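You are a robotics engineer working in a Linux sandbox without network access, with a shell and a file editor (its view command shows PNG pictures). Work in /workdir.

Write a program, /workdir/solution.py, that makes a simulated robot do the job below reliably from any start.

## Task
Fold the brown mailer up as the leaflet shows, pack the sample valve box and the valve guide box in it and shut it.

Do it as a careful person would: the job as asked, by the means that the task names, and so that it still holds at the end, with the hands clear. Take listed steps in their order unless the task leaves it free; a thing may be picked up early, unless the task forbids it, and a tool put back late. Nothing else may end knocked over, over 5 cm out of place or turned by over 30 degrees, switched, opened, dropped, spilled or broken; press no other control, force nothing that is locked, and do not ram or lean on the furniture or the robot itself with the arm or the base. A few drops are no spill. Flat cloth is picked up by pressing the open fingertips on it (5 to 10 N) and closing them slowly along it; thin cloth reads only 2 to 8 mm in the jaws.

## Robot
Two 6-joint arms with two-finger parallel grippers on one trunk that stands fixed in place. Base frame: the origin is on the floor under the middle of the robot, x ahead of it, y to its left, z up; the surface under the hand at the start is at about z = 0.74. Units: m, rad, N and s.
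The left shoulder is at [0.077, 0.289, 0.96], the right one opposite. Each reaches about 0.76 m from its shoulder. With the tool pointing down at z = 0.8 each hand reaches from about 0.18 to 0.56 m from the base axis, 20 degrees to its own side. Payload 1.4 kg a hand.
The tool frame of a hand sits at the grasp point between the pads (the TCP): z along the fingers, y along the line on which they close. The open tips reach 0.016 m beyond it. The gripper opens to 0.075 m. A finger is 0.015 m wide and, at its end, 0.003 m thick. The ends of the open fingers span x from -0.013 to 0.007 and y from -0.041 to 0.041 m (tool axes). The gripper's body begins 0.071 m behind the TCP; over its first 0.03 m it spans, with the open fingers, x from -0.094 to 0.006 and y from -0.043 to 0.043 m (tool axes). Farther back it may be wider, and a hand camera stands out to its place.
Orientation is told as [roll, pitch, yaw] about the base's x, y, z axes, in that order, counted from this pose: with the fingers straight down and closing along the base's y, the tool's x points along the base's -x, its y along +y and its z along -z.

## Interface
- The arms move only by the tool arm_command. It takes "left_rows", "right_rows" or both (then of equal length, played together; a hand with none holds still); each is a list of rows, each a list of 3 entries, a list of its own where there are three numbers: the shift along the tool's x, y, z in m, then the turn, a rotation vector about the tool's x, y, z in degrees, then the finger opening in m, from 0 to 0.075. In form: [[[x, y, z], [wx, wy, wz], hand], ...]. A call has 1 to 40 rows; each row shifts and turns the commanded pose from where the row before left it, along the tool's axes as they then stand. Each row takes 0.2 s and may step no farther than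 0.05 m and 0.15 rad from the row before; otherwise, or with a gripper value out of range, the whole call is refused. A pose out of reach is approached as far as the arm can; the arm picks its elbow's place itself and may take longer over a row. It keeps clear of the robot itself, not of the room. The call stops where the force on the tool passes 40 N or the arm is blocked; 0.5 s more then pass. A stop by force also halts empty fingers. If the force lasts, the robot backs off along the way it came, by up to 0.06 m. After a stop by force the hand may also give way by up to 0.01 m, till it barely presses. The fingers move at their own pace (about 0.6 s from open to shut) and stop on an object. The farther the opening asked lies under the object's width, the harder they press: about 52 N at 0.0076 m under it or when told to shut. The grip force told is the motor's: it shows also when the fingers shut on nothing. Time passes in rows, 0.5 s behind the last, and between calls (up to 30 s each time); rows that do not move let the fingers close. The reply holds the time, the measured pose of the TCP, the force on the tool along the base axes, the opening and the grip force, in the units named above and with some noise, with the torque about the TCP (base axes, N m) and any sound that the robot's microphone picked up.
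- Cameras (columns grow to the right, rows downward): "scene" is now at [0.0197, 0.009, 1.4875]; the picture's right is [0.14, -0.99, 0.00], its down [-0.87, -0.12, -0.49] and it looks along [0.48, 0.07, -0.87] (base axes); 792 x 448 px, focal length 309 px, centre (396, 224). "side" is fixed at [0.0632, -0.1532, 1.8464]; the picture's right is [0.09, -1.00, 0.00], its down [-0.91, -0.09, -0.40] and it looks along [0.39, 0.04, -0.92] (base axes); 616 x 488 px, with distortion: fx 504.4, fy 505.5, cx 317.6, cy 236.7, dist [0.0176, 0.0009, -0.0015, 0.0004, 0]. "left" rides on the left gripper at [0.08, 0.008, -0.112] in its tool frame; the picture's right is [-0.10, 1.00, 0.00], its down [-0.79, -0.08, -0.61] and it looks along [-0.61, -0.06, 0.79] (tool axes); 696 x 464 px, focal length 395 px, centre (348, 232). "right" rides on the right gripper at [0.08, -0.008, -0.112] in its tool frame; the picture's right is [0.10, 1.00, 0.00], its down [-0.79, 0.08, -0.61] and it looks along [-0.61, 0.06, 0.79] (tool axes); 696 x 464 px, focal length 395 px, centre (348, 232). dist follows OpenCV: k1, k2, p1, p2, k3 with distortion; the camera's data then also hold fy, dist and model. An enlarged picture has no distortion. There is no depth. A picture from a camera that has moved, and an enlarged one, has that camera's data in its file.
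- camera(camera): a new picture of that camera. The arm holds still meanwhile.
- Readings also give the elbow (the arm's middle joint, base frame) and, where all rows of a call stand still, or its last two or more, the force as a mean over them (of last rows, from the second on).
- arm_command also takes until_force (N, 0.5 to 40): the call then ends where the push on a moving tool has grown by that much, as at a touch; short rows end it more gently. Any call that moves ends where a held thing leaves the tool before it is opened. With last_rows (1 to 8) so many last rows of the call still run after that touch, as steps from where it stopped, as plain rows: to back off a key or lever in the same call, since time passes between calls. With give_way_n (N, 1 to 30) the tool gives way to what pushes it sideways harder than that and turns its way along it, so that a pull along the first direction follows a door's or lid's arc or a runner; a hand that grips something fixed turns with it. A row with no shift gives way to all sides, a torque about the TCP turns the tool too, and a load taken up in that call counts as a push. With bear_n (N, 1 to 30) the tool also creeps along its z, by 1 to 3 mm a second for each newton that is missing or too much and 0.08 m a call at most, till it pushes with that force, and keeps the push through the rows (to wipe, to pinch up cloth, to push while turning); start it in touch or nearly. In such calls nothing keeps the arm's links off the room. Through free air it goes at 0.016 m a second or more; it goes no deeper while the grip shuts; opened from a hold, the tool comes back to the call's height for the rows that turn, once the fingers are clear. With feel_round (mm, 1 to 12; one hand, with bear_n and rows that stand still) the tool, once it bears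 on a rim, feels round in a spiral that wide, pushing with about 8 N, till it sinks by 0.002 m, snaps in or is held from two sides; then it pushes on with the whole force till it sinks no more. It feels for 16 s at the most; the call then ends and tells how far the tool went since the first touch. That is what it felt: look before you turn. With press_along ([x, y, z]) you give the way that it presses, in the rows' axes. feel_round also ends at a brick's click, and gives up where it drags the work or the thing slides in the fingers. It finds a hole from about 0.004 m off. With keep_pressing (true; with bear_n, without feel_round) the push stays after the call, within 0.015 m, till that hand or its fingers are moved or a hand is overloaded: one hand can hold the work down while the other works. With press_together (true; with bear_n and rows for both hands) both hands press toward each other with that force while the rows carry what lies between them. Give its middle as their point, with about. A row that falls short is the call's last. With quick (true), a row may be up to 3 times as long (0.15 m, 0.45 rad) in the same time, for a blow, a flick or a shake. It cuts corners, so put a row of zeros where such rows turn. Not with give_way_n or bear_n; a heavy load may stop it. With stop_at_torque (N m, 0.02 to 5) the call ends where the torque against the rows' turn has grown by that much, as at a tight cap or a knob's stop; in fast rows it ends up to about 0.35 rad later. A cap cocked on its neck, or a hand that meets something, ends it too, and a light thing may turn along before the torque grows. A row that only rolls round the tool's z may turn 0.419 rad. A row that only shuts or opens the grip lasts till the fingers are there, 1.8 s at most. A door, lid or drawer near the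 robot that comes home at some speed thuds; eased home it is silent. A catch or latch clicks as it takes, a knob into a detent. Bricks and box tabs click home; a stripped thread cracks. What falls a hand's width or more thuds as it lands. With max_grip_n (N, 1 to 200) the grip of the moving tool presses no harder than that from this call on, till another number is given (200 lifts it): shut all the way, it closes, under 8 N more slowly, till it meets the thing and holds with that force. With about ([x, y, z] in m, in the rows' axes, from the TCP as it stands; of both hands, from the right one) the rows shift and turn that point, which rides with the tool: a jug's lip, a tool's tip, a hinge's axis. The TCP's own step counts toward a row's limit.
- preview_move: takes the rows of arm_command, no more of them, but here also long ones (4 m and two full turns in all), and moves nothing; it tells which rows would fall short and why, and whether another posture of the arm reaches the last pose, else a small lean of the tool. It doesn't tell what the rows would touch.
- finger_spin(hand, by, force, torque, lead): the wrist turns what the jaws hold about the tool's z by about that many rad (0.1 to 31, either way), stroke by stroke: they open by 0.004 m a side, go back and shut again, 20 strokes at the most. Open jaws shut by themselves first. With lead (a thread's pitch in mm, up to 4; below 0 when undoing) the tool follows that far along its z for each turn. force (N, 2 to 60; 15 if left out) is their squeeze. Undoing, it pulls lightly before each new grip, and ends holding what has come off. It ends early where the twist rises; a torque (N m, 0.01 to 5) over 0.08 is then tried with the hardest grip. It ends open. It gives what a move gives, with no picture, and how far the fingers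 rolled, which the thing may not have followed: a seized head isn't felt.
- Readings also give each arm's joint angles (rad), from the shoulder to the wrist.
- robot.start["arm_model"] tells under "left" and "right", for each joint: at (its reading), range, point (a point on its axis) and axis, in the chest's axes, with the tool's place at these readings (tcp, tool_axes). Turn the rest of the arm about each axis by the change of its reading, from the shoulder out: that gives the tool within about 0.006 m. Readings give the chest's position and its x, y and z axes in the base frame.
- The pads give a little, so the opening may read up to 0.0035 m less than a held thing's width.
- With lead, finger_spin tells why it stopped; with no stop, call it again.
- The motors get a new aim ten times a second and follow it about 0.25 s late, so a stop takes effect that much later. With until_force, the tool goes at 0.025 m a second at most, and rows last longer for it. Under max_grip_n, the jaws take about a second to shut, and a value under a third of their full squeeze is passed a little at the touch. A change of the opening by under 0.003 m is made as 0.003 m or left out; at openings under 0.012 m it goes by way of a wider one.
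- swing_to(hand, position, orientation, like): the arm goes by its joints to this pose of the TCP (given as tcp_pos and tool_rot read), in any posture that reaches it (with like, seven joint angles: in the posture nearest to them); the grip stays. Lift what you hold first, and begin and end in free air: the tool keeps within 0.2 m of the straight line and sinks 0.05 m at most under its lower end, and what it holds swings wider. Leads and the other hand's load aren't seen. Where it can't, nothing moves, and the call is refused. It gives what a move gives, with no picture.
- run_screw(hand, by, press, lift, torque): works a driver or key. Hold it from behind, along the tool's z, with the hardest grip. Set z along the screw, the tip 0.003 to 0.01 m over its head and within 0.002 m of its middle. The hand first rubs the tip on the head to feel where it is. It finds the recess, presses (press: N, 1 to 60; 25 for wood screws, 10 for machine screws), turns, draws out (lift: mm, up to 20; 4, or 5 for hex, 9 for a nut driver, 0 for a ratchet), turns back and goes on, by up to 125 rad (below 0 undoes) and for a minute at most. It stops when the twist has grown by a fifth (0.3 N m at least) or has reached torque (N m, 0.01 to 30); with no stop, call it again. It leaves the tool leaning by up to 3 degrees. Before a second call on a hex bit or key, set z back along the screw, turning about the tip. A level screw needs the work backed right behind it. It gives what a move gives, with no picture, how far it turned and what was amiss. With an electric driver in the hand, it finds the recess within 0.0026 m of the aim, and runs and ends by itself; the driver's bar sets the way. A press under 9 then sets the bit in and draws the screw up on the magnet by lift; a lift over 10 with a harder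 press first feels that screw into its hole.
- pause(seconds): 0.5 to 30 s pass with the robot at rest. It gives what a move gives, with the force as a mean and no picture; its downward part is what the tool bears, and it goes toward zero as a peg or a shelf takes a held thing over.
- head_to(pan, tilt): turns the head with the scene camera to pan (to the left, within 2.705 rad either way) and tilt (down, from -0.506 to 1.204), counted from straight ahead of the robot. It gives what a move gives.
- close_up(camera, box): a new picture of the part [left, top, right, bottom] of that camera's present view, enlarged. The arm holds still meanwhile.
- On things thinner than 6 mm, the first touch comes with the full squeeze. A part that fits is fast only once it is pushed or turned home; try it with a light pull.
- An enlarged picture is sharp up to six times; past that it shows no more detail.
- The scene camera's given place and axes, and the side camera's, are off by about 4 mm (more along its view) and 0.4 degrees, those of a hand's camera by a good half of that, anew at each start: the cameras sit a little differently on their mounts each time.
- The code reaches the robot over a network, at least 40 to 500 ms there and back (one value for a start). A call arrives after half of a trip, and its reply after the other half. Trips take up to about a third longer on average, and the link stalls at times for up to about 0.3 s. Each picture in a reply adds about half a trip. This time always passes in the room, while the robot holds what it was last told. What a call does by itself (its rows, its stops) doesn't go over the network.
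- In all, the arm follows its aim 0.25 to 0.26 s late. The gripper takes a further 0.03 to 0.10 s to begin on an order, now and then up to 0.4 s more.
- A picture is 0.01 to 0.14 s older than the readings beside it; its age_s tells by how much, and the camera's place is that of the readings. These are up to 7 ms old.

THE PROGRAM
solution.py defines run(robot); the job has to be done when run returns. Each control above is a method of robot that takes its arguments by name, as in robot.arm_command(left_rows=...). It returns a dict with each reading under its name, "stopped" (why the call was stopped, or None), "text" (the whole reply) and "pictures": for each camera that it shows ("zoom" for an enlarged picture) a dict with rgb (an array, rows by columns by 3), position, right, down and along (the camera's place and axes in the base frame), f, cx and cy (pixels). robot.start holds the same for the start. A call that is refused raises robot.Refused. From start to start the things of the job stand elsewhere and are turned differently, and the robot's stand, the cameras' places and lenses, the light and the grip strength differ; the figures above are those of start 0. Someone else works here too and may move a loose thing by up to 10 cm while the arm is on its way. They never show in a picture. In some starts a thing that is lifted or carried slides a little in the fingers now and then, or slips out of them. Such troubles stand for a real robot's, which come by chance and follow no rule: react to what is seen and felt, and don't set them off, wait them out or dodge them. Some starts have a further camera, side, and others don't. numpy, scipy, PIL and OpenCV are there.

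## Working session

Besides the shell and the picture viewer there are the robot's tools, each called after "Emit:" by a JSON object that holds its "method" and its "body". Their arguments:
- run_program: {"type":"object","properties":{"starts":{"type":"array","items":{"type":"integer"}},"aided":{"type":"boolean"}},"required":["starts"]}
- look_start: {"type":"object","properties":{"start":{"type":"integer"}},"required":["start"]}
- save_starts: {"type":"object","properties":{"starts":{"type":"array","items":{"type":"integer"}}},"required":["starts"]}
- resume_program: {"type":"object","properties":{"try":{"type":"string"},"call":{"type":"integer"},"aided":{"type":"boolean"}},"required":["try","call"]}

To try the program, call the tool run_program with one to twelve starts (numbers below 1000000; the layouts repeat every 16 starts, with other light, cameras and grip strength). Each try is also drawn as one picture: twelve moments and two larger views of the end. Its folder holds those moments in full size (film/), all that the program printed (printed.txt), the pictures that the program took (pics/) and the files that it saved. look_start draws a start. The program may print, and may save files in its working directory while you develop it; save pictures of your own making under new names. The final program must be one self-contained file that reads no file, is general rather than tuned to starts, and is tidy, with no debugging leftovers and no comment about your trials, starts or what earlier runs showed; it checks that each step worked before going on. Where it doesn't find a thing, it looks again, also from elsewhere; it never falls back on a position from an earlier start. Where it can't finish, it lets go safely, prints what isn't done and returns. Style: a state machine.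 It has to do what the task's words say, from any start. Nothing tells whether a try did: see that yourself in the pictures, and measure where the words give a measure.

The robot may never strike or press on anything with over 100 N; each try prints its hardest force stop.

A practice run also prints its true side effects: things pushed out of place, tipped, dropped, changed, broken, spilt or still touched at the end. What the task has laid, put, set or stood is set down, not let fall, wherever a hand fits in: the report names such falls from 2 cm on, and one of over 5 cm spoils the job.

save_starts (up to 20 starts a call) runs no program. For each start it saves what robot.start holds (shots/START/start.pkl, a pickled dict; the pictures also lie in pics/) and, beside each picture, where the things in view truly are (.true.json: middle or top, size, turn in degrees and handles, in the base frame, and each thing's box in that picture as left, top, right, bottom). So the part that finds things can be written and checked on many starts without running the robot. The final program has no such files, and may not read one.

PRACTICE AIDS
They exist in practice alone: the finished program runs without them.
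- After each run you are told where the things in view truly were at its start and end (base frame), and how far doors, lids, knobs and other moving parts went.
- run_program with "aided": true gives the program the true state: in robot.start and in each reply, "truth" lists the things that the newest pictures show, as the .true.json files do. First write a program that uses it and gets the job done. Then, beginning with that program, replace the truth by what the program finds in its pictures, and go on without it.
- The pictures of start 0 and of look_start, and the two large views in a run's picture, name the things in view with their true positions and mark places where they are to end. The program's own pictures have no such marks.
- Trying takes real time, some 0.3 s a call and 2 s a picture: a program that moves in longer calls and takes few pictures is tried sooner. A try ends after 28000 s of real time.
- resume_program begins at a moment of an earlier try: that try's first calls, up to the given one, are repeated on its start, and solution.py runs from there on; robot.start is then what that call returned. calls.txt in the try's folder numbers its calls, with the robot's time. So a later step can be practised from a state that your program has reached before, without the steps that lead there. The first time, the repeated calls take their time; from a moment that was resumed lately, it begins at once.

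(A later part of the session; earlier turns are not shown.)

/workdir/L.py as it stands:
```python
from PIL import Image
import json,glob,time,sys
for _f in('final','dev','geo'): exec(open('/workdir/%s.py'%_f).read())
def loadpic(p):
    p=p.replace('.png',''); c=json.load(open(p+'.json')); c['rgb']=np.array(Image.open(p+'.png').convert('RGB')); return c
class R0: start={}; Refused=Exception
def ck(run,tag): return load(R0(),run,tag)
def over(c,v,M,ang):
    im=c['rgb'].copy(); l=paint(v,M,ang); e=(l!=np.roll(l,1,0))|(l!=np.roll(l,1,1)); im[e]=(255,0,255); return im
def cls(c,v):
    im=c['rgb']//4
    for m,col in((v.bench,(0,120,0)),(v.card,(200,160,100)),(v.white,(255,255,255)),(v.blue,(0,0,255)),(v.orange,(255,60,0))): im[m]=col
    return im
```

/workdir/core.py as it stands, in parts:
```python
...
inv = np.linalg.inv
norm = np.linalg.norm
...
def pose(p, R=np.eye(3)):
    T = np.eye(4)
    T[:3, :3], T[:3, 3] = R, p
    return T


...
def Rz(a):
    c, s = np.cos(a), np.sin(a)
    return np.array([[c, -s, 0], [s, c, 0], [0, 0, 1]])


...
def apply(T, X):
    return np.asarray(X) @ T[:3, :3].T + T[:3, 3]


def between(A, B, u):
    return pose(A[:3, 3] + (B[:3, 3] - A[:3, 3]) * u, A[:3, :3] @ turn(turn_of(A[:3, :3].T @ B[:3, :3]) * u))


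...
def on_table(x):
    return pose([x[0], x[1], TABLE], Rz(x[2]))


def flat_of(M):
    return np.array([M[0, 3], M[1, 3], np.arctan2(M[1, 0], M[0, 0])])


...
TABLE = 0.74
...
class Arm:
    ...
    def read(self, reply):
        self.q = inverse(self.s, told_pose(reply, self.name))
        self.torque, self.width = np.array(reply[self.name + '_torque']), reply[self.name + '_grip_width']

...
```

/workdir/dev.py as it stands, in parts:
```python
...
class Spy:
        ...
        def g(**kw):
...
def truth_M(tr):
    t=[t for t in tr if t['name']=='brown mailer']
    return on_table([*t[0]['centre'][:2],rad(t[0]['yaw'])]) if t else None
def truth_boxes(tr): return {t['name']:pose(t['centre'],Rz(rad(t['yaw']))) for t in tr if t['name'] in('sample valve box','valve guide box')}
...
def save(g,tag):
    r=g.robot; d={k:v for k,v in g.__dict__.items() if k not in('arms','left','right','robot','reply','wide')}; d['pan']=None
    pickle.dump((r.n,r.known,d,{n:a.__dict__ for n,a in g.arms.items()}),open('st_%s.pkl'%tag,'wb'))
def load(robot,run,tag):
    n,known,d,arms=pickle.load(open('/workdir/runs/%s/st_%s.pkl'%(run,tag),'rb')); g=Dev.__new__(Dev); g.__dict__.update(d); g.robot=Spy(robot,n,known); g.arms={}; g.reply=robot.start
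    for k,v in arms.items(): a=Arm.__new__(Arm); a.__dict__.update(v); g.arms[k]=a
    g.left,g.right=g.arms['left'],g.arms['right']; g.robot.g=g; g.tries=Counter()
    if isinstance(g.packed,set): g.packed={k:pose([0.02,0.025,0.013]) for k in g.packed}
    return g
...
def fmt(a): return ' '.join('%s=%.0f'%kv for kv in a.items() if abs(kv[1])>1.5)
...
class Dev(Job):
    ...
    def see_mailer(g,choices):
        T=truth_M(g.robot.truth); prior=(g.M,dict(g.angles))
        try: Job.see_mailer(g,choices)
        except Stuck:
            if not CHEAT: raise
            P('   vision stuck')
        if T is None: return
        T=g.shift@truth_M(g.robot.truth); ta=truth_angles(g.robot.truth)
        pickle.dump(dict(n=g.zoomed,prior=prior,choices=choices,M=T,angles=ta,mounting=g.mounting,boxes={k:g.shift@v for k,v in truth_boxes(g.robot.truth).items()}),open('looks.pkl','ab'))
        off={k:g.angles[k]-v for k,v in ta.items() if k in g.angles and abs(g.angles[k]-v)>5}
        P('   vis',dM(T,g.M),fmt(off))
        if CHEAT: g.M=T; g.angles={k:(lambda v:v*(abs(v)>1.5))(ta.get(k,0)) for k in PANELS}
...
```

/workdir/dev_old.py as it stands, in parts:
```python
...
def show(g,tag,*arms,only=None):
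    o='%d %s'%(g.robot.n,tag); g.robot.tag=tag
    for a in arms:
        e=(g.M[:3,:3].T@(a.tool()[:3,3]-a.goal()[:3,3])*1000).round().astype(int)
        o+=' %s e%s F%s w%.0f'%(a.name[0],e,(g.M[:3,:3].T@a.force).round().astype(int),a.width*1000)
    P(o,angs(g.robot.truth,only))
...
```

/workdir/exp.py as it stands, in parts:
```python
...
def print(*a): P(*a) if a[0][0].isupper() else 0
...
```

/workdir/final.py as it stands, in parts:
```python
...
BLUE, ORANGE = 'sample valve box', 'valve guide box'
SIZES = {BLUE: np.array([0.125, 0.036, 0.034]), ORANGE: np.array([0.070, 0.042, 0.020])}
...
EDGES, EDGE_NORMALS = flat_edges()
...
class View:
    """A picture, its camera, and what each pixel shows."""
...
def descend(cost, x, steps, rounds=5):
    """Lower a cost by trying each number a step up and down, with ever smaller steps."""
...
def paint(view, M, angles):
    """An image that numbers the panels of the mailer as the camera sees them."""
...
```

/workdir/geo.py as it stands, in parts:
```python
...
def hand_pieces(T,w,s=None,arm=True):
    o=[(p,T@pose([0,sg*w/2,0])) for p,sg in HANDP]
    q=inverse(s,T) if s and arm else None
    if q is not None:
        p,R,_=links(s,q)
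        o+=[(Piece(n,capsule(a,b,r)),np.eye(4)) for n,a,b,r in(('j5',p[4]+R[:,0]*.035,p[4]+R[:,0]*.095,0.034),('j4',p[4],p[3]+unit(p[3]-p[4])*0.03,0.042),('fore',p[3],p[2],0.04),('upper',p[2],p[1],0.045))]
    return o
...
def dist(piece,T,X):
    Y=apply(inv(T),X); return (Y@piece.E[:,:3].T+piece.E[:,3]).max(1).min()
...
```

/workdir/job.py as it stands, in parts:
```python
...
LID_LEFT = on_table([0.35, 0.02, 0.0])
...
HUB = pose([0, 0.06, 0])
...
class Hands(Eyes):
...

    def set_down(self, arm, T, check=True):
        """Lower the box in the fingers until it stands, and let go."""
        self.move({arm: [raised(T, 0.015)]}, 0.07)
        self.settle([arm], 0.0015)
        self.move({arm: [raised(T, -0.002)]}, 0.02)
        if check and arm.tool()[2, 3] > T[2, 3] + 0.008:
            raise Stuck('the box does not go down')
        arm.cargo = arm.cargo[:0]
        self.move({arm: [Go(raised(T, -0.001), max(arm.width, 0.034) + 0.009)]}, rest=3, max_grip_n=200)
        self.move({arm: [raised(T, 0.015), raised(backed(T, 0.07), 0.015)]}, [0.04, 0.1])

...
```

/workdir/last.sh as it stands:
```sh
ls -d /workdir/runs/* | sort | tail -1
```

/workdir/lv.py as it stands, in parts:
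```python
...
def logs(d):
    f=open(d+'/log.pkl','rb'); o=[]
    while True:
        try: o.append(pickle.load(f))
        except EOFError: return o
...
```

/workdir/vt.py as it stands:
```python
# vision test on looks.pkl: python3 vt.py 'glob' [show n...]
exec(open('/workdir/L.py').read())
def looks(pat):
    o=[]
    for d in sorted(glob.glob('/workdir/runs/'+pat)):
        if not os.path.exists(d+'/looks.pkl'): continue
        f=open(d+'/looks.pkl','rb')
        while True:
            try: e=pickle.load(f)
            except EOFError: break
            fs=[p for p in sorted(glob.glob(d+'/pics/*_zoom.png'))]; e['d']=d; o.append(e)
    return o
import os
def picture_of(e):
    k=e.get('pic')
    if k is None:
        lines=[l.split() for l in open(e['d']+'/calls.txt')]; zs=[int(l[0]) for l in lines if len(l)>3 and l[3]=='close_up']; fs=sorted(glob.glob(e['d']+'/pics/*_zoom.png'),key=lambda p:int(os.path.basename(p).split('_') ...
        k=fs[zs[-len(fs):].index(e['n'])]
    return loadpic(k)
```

View /tmp/a.png

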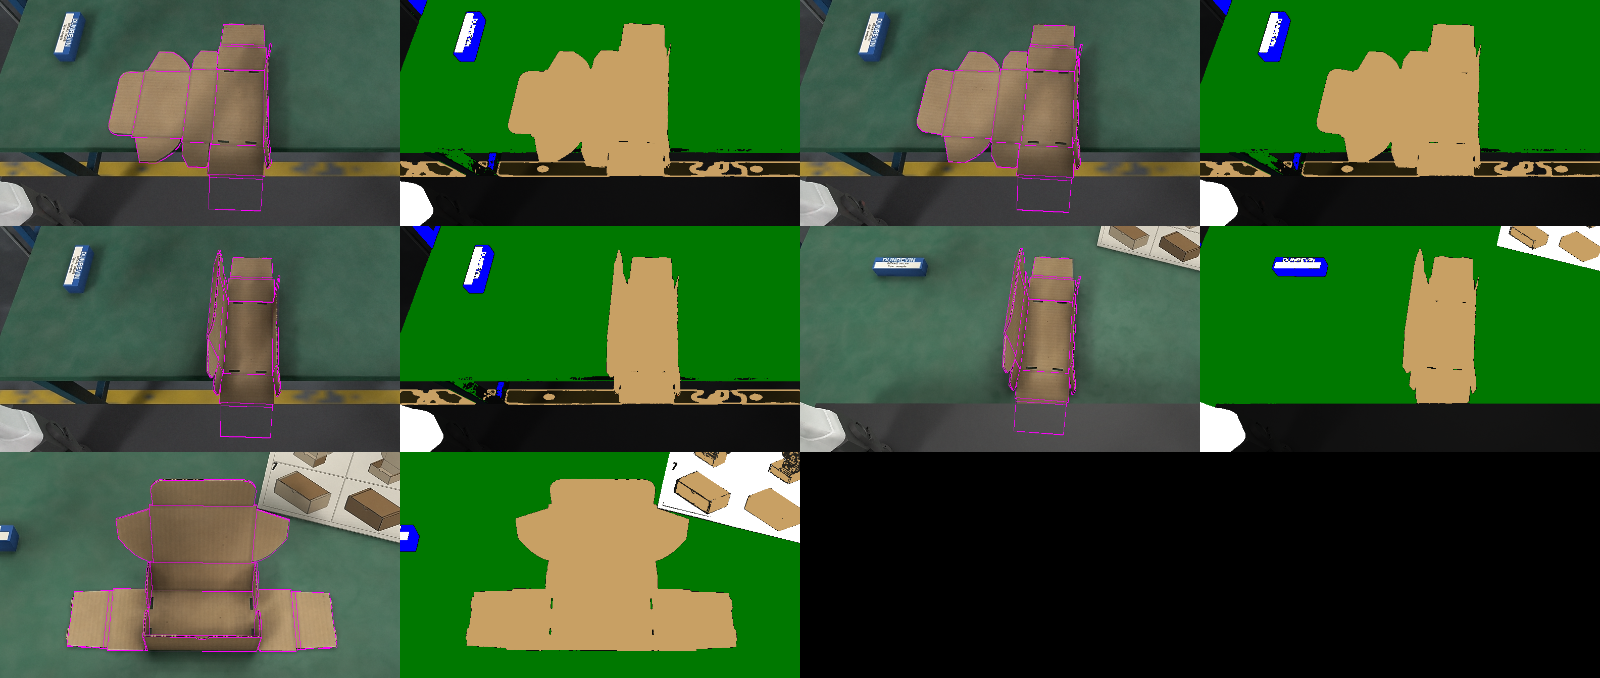

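```bash
cd /workdir; cat > vb.py <<'E'
# vision bench: exec, then bench(fit)
exec(open('/workdir/vt.py').read())
from multiprocessing import Pool
cv2.setNumThreads(1)
def stage(e):
    a=e['angles']; g=lambda k:a.get(k,0)
    return 'shut' if g('L')>30 else 'lid' if g('T')>50 else 'tray' if g('lO')>80 and g('rO')>80 else 'side' if g('rO')>30 else 'ears' if g('rFE')>30 else 'away' if abs(flat_of(e['M'])[2])>1 else 'B' if g('B')>50 else 'F' if g('F')>50 else 'flat'
def data(pats=('055_*','056_*','057_*','058_*')):
    o=[]
    for p in pats:
        for e in looks(p): e['stage']=stage(e); e['id']=os.path.basename(e['d']).replace('start','')+':%d'%e['n']; o.append(e)
    return o
def one(i):
    e=DATA[i]; v=View(picture_of(e),e['mounting']); t=time.time(); M,an,bad=FIT(v,e)
    return flat_of(inv(e['M'])@M)*[1e3,1e3,57.3],{k:an[k]-x for k,x in e['angles'].items() if k in an},bad,time.time()-t
def bench(fit,D,show=(2.5,1.0,7,0.1)):
    global FIT,DATA; FIT,DATA=fit,D
    with Pool(2) as p: R=p.map(one,range(len(D)))
    for s in('flat','F','B','away','ears','side','tray','lid','shut'):
        r=[x for x,e in zip(R,D) if e['stage']==s]
        if r: d=np.array([x[0] for x in r]); print('%-5s n%d mean %s sd %s max %s bad %.3f/%.3f t%.1f'%(s,len(r),d.mean(0).round(1),d.std(0).round(1),abs(d).max(0).round(1),np.median([x[2] for x in r]),max(x[2] for x in r),np.mean([x[3] for x in r])))
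    if show:
        for x,e in zip(R,D):
            off={k:v for k,v in x[1].items() if abs(v)>show[2]}
            if norm(x[0][:2])>show[0] or abs(x[0][2])>show[1] or off or x[2]>show[3]: print('  ',e['id'],e['stage'],x[0].round(1),fmt(off),'%.2f'%x[2])
    return R
E
cat > /tmp/f1.py <<'E'
def fit_mailer(view, M, angles, choices, W=2, reg=20):
    solid = cv2.morphologyEx(view.card.astype(np.uint8), cv2.MORPH_OPEN, np.ones((9, 9)))
    count, parts, stats, _ = cv2.connectedComponentsWithStats(solid)
    main = (parts == 1 + stats[1:, 4].argmax()).astype(np.uint8)
    card = view.card & (cv2.dilate(main, np.ones((5, 5))) > 0)
    telling = np.flatnonzero(card)
    light = view.light.ravel()[telling]; light=light-np.median(light)
    bench = cv2.bitwise_not(view.bench.astype(np.uint8) * 255)
    def cost(place, angles):
        image = paint(view, on_table(place), angles)
        numbers = image.ravel()[telling]
        counts, sums = np.bincount(numbers), np.bincount(numbers, light)
        astray = np.count_nonzero(image > bench) + counts[0]
        return astray - W * np.sum(sums ** 2 / (counts + 30)), astray
    place, angles = flat_of(M), dict(angles)
    for steps in ([0.016, 0.016, 0.12], [0.003, 0.003, 0.02]):
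        place = descend(lambda x: cost(x, angles)[0], place, steps, 3)[0]
        for group in choices:
            angles = min([{**angles, **rival} for rival in group]+[angles], key=lambda a: cost(place, a)[0])
    names = sorted({next(iter(group[0])) for group in choices}); first=np.array([angles[n] for n in names])
    x = descend(lambda x: cost(x[:3], {**angles, **dict(zip(names, x[3:]))})[0]+reg*np.sum(((x[3:]-first)/10)**2), [*place, *first],
                [0.0016, 0.0016, 0.012] + [4] * len(names), 3)[0]
    angles.update(zip(names, x[3:]))
    return on_table(x[:3]), angles, cost(x[:3], angles)[1] / max(1, card.sum())
def prep(e):
    M,an=e['prior']; an=dict(an); ch=[g for g in e['choices'] if len(g)>1]
    for w in 'FB':
        for k in 'lr':
            if an[w]>55 and an[k+w+'E']==0: an[k+w+'E']=-8
    latched=an['lO']>80 or an['rO']>80
    ch+=[[{k:an[k]}] for k in (['L'] if latched else ['B'] if an['B']>55 else [])+['T']*int(an['T']>8)]
    return M,an,ch
E
cat > /tmp/q.py <<'E'
exec(open('/workdir/vb.py').read()); exec(open('/tmp/f1.py').read())
D=data(); print(len(D))
bench(lambda v,e:fit_mailer(v,*prep(e)),D)
print('W=0.5'); bench(lambda v,e:fit_mailer(v,*prep(e),W=0.5),D,None)
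E
time python3 /tmp/q.py
```

```text
143
flat  n16 mean [ 0.2 -0.  -0.1] sd [0.4 0.3 0.2] max [0.8 0.5 0.7] bad 0.006/0.016 t0.2
F     n19 mean [ 0.4  0.3 -0. ] sd [0.6 0.4 0.4] max [1.5 1.5 1. ] bad 0.006/0.021 t0.2
B     n9 mean [ 0.4  1.8 -0.2] sd [1.  1.6 0.5] max [1.5 4.2 1. ] bad 0.022/0.050 t0.2
away  n9 mean [0.3 0.4 0.2] sd [0.6 0.6 0.3] max [1.6 1.5 0.8] bad 0.014/0.027 t0.3
ears  n24 mean [0.2 0.8 0.1] sd [0.4 0.4 0.2] max [1.4 1.5 0.6] bad 0.013/0.062 t0.4
side  n11 mean [-0.1  0.  -0.3] sd [0.5 0.9 0.4] max [1.2 1.8 0.9] bad 0.010/0.021 t0.4
tray  n38 mean [ 0.1  0.3 -0.2] sd [0.5 1.3 0.4] max [1.  3.5 1.1] bad 0.007/0.018 t0.2
lid   n13 mean [ 0.1  1.8 -0. ] sd [0.3 1.7 0.4] max [0.9 4.8 0.7] bad 0.012/0.028 t0.3
shut  n4 mean [ 0.4 -0.  -0.1] sd [0.5 1.2 0.1] max [1.2 2.1 0.2] bad 0.017/0.022 t0.3
   055_0:288 B [-0.5  3.5 -1. ]  0.04
   055_0:301 away [0.8 0.4 0.4] F=8 0.02
   055_0:379 side [0.4 1.8 0.3] rT=9 0.02
   055_0:417 ears [0.3 1.4 0.3] rFE=9 rT=11 0.02
   055_0:450 ears [0.3 1.5 0. ] rT=13 0.02
   055_2:246 B [-1.   3.2  0. ]  0.05
   055_2:380 ears [0.  0.5 0.4] rFE=16 rT=17 rI=9 rBE=14 0.03
   055_2:413 ears [0.4 1.1 0.5] rO=-49 rT=-28 rI=-57 L=-9 0.06
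   055_8:300 B [ 1.1  4.2 -1. ]  0.04
   055_8:407 side [ 0.1  0.1 -0.3] rT=8 0.02
   055_8:445 ears [ 0.9  0.7 -0. ] rFE=17 rBE=16 rT=13 0.01
   055_8:487 ears [ 0.4  1.5 -0. ] rFE=-12 rBE=-16 rT=14 0.04
   057_0:412 side [ 0.5 -0.9 -0.9] lFE=7 0.02
   058_1:370 tray [ 0.1 -3.5  0.5]  0.02
   058_3:374 tray [-0.2 -3.4 -0.6]  0.02
   058_3:482 lid [0.4 4.6 0.6]  0.03
   058_4:209 F [-1.2  1.5 -1. ]  0.01
   058_4:246 B [-0.7  2.5 -0.4]  0.02
   058_4:383 tray [-0.4 -2.1 -1.1]  0.01
   058_5:464 lid [ 0.  -0.2  0.3] rW=-8 0.02
   058_5:492 lid [ 0.3  4.3 -0.5]  0.03
   058_7:255 B [ 1.5  2.1 -0.4]  0.03
   058_7:482 lid [0.  4.8 0.2]  0.03
   058_9:526 lid [-0.3  3.2  0.7]  0.02
W=0.5
flat  n16 mean [-0.1  0.  -0.2] sd [0.6 0.3 0.2] max [1.5 0.5 0.7] bad 0.006/0.016 t0.2
F     n19 mean [0.3 0.1 0. ] sd [0.5 0.4 0.3] max [1.2 0.8 0.5] bad 0.006/0.021 t0.2
B     n9 mean [ 0.3  1.6 -0.2] sd [0.9 1.5 0.5] max [1.5 4.2 1. ] bad 0.022/0.050 t0.2
away  n9 mean [0.2 0.5 0.2] sd [0.5 0.6 0.3] max [1.6 1.5 0.8] bad 0.014/0.027 t0.3
ears  n24 mean [0.3 1.  0.1] sd [0.5 0.6 0.4] max [1.4 2.9 1.3] bad 0.012/0.042 t0.4
side  n11 mean [ 0.   0.1 -0.3] sd [0.5 0.7 0.3] max [1.2 1.3 1.2] bad 0.011/0.021 t0.4
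tray  n38 mean [ 0.1  0.4 -0.2] sd [0.5 1.3 0.4] max [1.  3.7 1.1] bad 0.007/0.018 t0.2
lid   n13 mean [0.1 1.3 0.1] sd [0.2 1.4 0.4] max [0.5 3.5 1.1] bad 0.011/0.024 t0.2
shut  n4 mean [ 0.4 -0.3 -0.1] sd [0.4 1.3 0.2] max [0.8 2.5 0.3] bad 0.018/0.021 t0.2
real	0m44.556s
user	1m24.544s
sys	0m0.911s
```

```bash
cd /workdir; cat > /tmp/q.py <<'E'
exec(open('/workdir/vb.py').read()); exec(open('/tmp/f1.py').read())
D=data()
from scipy.optimize import minimize
_d=descend
def descend(cost,x,steps,rounds=5):
    x,l=_d(cost,x,steps,rounds)
    if len(x)>3:
        for k in range(2):
            r=minimize(cost,x,method='Nelder-Mead',options=dict(initial_simplex=np.vstack([x,x+np.diag(steps)*(1 if k else -1)]),maxfev=150)); x,l=r.x,r.fun
    return x,l
D=[e for e in D if e['stage'] in('B','tray','lid','shut','side')]
bench(lambda v,e:fit_mailer(v,*prep(e),W=1),D,(2,1,7,.1))
E
time python3 /tmp/q.py
```

```text
B     n9 mean [ 0.9  0.1 -0. ] sd [0.6 0.6 0.5] max [2.  1.1 0.7] bad 0.010/0.036 t0.6
side  n11 mean [-0.1  0.2 -0.3] sd [0.5 0.6 0.3] max [0.8 1.2 0.7] bad 0.009/0.019 t1.0
tray  n38 mean [ 0.1  0.7 -0.2] sd [0.5 0.7 0.4] max [0.9 2.  0.8] bad 0.004/0.014 t0.7
lid   n13 mean [0.1 0.9 0. ] sd [0.3 0.5 0.2] max [0.8 1.8 0.7] bad 0.007/0.011 t0.7
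shut  n4 mean [ 0.3 -0.3 -0.2] sd [0.3 1.2 0.1] max [0.8 2.4 0.3] bad 0.016/0.018 t0.7
   055_0:379 side [0.1 1.2 0.1] rT=9 0.01
   055_8:300 B [ 1.7  1.1 -0.7]  0.02
   055_8:407 side [ 0.4 -0.1 -0.3] rT=8 0.02
   057_0:412 side [ 0.6 -0.6 -0.7] lFE=7 0.01
   058_3:374 tray [-0.6 -2.  -0.8]  0.01
   058_3:503 shut [ 0.8 -2.4 -0.3]  0.01
   058_5:229 B [ 2.  -1.  -0.1]  0.01
   058_5:464 lid [ 0.4  0.5 -0.1] rW=-8 0.01
real	0m30.997s
user	0m57.827s
sys	0m0.263s
```

```bash
cd /workdir; cat > /tmp/q.py <<'E'
exec(open('/workdir/lv.py').read().split("if __name__")[0])
for d in sorted(glob.glob('/workdir/runs/05[58]_*')):
    E=logs(d)
    for a,b in zip(E,E[1:]):
        A,B=truth_boxes(a['truth']),truth_boxes(b['truth']); A['M'],B['M']=truth_M(a['truth']),truth_M(b['truth'])
        for k in A:
            if A[k] is None or k not in B: continue
            m=norm((A[k]-B[k])[:3,3]); near=min(norm(x['hands'][h][0][:3,3]-T[k][:3,3]) for x,T in((a,A),(b,B)) for h in x['hands'])
            held=any(norm(a['hands'][h][0][:3,3]-A[k][:3,3])<0.04 and a['hands'][h][4]>3 for h in a['hands'])
            if m>0.008 and not held and not(k=='M' and b['tag'][:5] in('slide','turn_','creas')) and not(k!='M' and b['tag'][:4] in('shut','turn')): print(d[-8:],b['n'],b['tag'][:30],k[:6],'%.0f mm'%(m*1e3),A[k][:3,3],B[k][:3,3],'hand %.2f'%near,'t%.0f'%b['t'])
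E
python3 /tmp/q.py
```

```text
5_start2 378 travel M 22 mm [0.376 0.004 0.74 ] [ 0.378 -0.018  0.74 ] hand 0.14 t886
8_start1 229 wedge<raise_wall sample 31 mm [0.531 0.451 0.757] [0.537 0.421 0.757] hand 0.16 t499
8_start4 502 take_box<carry<pack sample 90 mm [0.513 0.44  0.757] [0.445 0.381 0.757] hand 0.08 t1041
8_start9 261 wedge<raise_wall sample 31 mm [0.533 0.435 0.757] [0.536 0.404 0.757] hand 0.15 t597
```

```bash
cd /workdir; cat > /tmp/q.py <<'E'
exec(open('/workdir/lv.py').read().split("if __name__")[0])
def boxpts(B,size):
    g=np.array(list(itertools.product(*[np.linspace(-.5,.5,max(2,int(s/0.006))) for s in size])))*size
    return apply(B,g)
L=[e for run in ('1','3','4','5','7','9') for e in logs('/workdir/runs/058_start'+run) if e['n']>100 and not any(k in e['tag'] for k in('carry','take_box','set_down','learn')) and e['hands']['left'][0][2,3]<0.9 and e['hands']['left'][0][1,3]>0.2]
for p in((0.30,0.46),(0.30,0.49),(0.33,0.49),(0.29,0.44),(0.54,0.38),(0.55,0.34)):
    X_=boxpts(pose([*p,TABLE+0.017],Rz(np.pi/2)),SIZES[BLUE]); best={}
    for e in L:
        T,w=e['hands']['left'][:2]; d,k=min((dist(pc,U,X_),pc.name) for pc,U in hand_pieces(T,w,1)); t=e['tag'].replace('press<','').replace('travel<','')[:14]
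        if d<best.get(t,(0.04,))[0]: best[t]=(round(float(d),3),k)
    o=[]
    for n in range(16):
        tr=[x for q in glob.glob('/workdir/shots/%d/pics/*.true.json'%n) for x in (lambda t:t if isinstance(t,list) else t['things'])(json.load(open(q)))]; M=truth_M(tr)
        o.append(min(norm(apply(between(M@HUB,LID_LEFT@HUB,u)@inv(HUB),EDGES[::3])[:,None,:2]-X_[::7,:2],axis=2).min() for u in np.linspace(0,1,9)))
    print(p,best,'blank',np.sort(o)[:3])
E
python3 /tmp/q.py; cat > /tmp/q.py <<'E'
exec(open('/workdir/vb.py').read()); exec(open('/tmp/f1.py').read())
D=data(('055_*',)); ims=[]
for e in D:
    if e['id'] in('055_2:413','055_2:380','055_8:487'):
        c=picture_of(e); v=View(c,e['mounting']); M,an,bad=fit_mailer(v,*prep(e),W=1); print(fmt(e['prior'][1]),'|',fmt(e['angles']),'|',fmt(an)); ims+=[c['rgb'][60:,120:680],over(c,v,M,an)[60:,120:680]]
Image.fromarray(np.vstack([np.hstack(ims[0::2]),np.hstack(ims[1::2])])).save('/tmp/a.png')
E
python3 /tmp/q.py
```

```text
(0.3, 0.46) {'wedge<raise_wa': (0.017, 'cam'), 'wedge<raise_si': (0.027, 'body')} blank [0.04  0.076 0.086]
(0.3, 0.49) {'wedge<raise_wa': (0.017, 'cam')} blank [0.07  0.105 0.116]
(0.33, 0.49) {'wedge<raise_wa': (0.017, 'cam')} blank [0.061 0.103 0.109]
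(0.29, 0.44) {'wedge<raise_wa': (0.017, 'cam'), 'wedge<raise_si': (0.025, 'body')} blank [0.025 0.062 0.069]
(0.54, 0.38) {'crease': (0.031, 'finger'), 'wedge<raise_wa': (-0.002, 'body'), 'wedge<raise_si': (0.014, 'finger'), 'raise_side': (0.02, 'finger'), 'withdraw': (0.017, 'tip')} blank [0.001 0.003 0.022]
(0.55, 0.34) {'crease': (0.036, 'finger'), 'wedge<raise_wa': (0.004, 'finger'), 'wedge<raise_si': (0.016, 'finger'), 'raise_side': (0.016, 'finger'), 'withdraw': (0.02, 'tip')} blank [0.001 0.001 0.001]
F=78 B=86 T=20 rFE=88 rBE=89 rO=52 rT=37 rI=72 lFE=84 lBE=91 | lFE=84 rFE=72 F=77 lBE=90 rO=14 rT=27 B=78 rI=56 rBE=75 T=20 | F=78 B=78 T=22 rFE=88 rBE=89 rO=12 rT=44 rI=65 lFE=84 lBE=91
F=77 B=86 T=20 rFE=72 rBE=75 rO=90 rT=90 rI=90 lFE=84 lBE=90 | lFE=84 rFE=71 F=75 lBE=90 rO=13 rT=28 B=79 rI=57 rBE=74 T=20 | F=77 B=86 L=-8 T=22 rFE=72 rBE=75 rO=-15 rT=44 rI=65 lFE=84 lBE=90
F=77 B=86 T=21 rFE=71 rBE=72 rO=90 rT=90 rI=90 lFE=89 lBE=88 | B=84 rFE=83 T=21 lBE=88 rBE=88 F=75 rO=16 rT=30 rI=61 lFE=89 | F=77 B=86 T=18 rFE=71 rBE=72 rO=11 rT=44 rI=65 lFE=89 lBE=88
```

View /tmp/a.png

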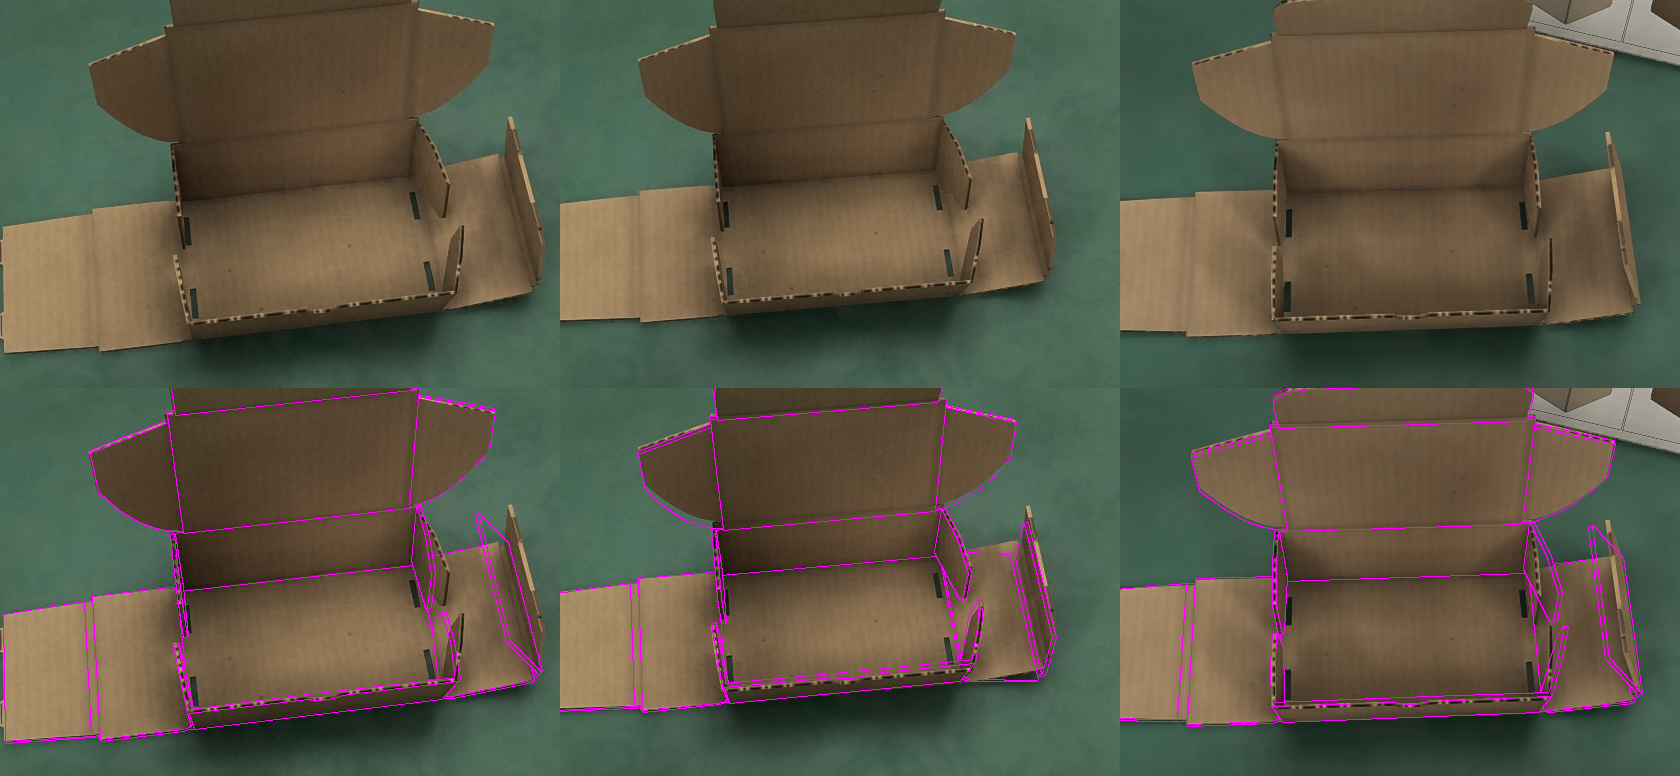

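```bash
cd /workdir; ls; wc -l core.py vis.py eyes.py job.py machine.py dev.py
```

```text
L.py
cal_all.pkl
core.py
dev.py
dev_old.py
errors.pkl
exp.py
exp1.py
exp_full.py
eyes.py
fake.py
fake_old.py
final.py
geo.py
job.py
job_ctx6.py
job_ctx7.py
job_old.py
kin.py
last.sh
lib0.py
lv.py
machine.py
mk.sh
mont.py
pics
reach.py
rect.py
rs.sh
rt.py
runs
shots
solution.py
start0
sub.py
t1.py
t10.py
t2.py
t3.py
t4.py
t5.py
t6.py
t7.py
t8.py
t9.py
tail.py
v.sh
vb.py
vis.py
vis_old.py
vt.py
  468 core.py
  310 vis.py
  125 eyes.py
  453 job.py
  182 machine.py
   98 dev.py
 1636 total
```

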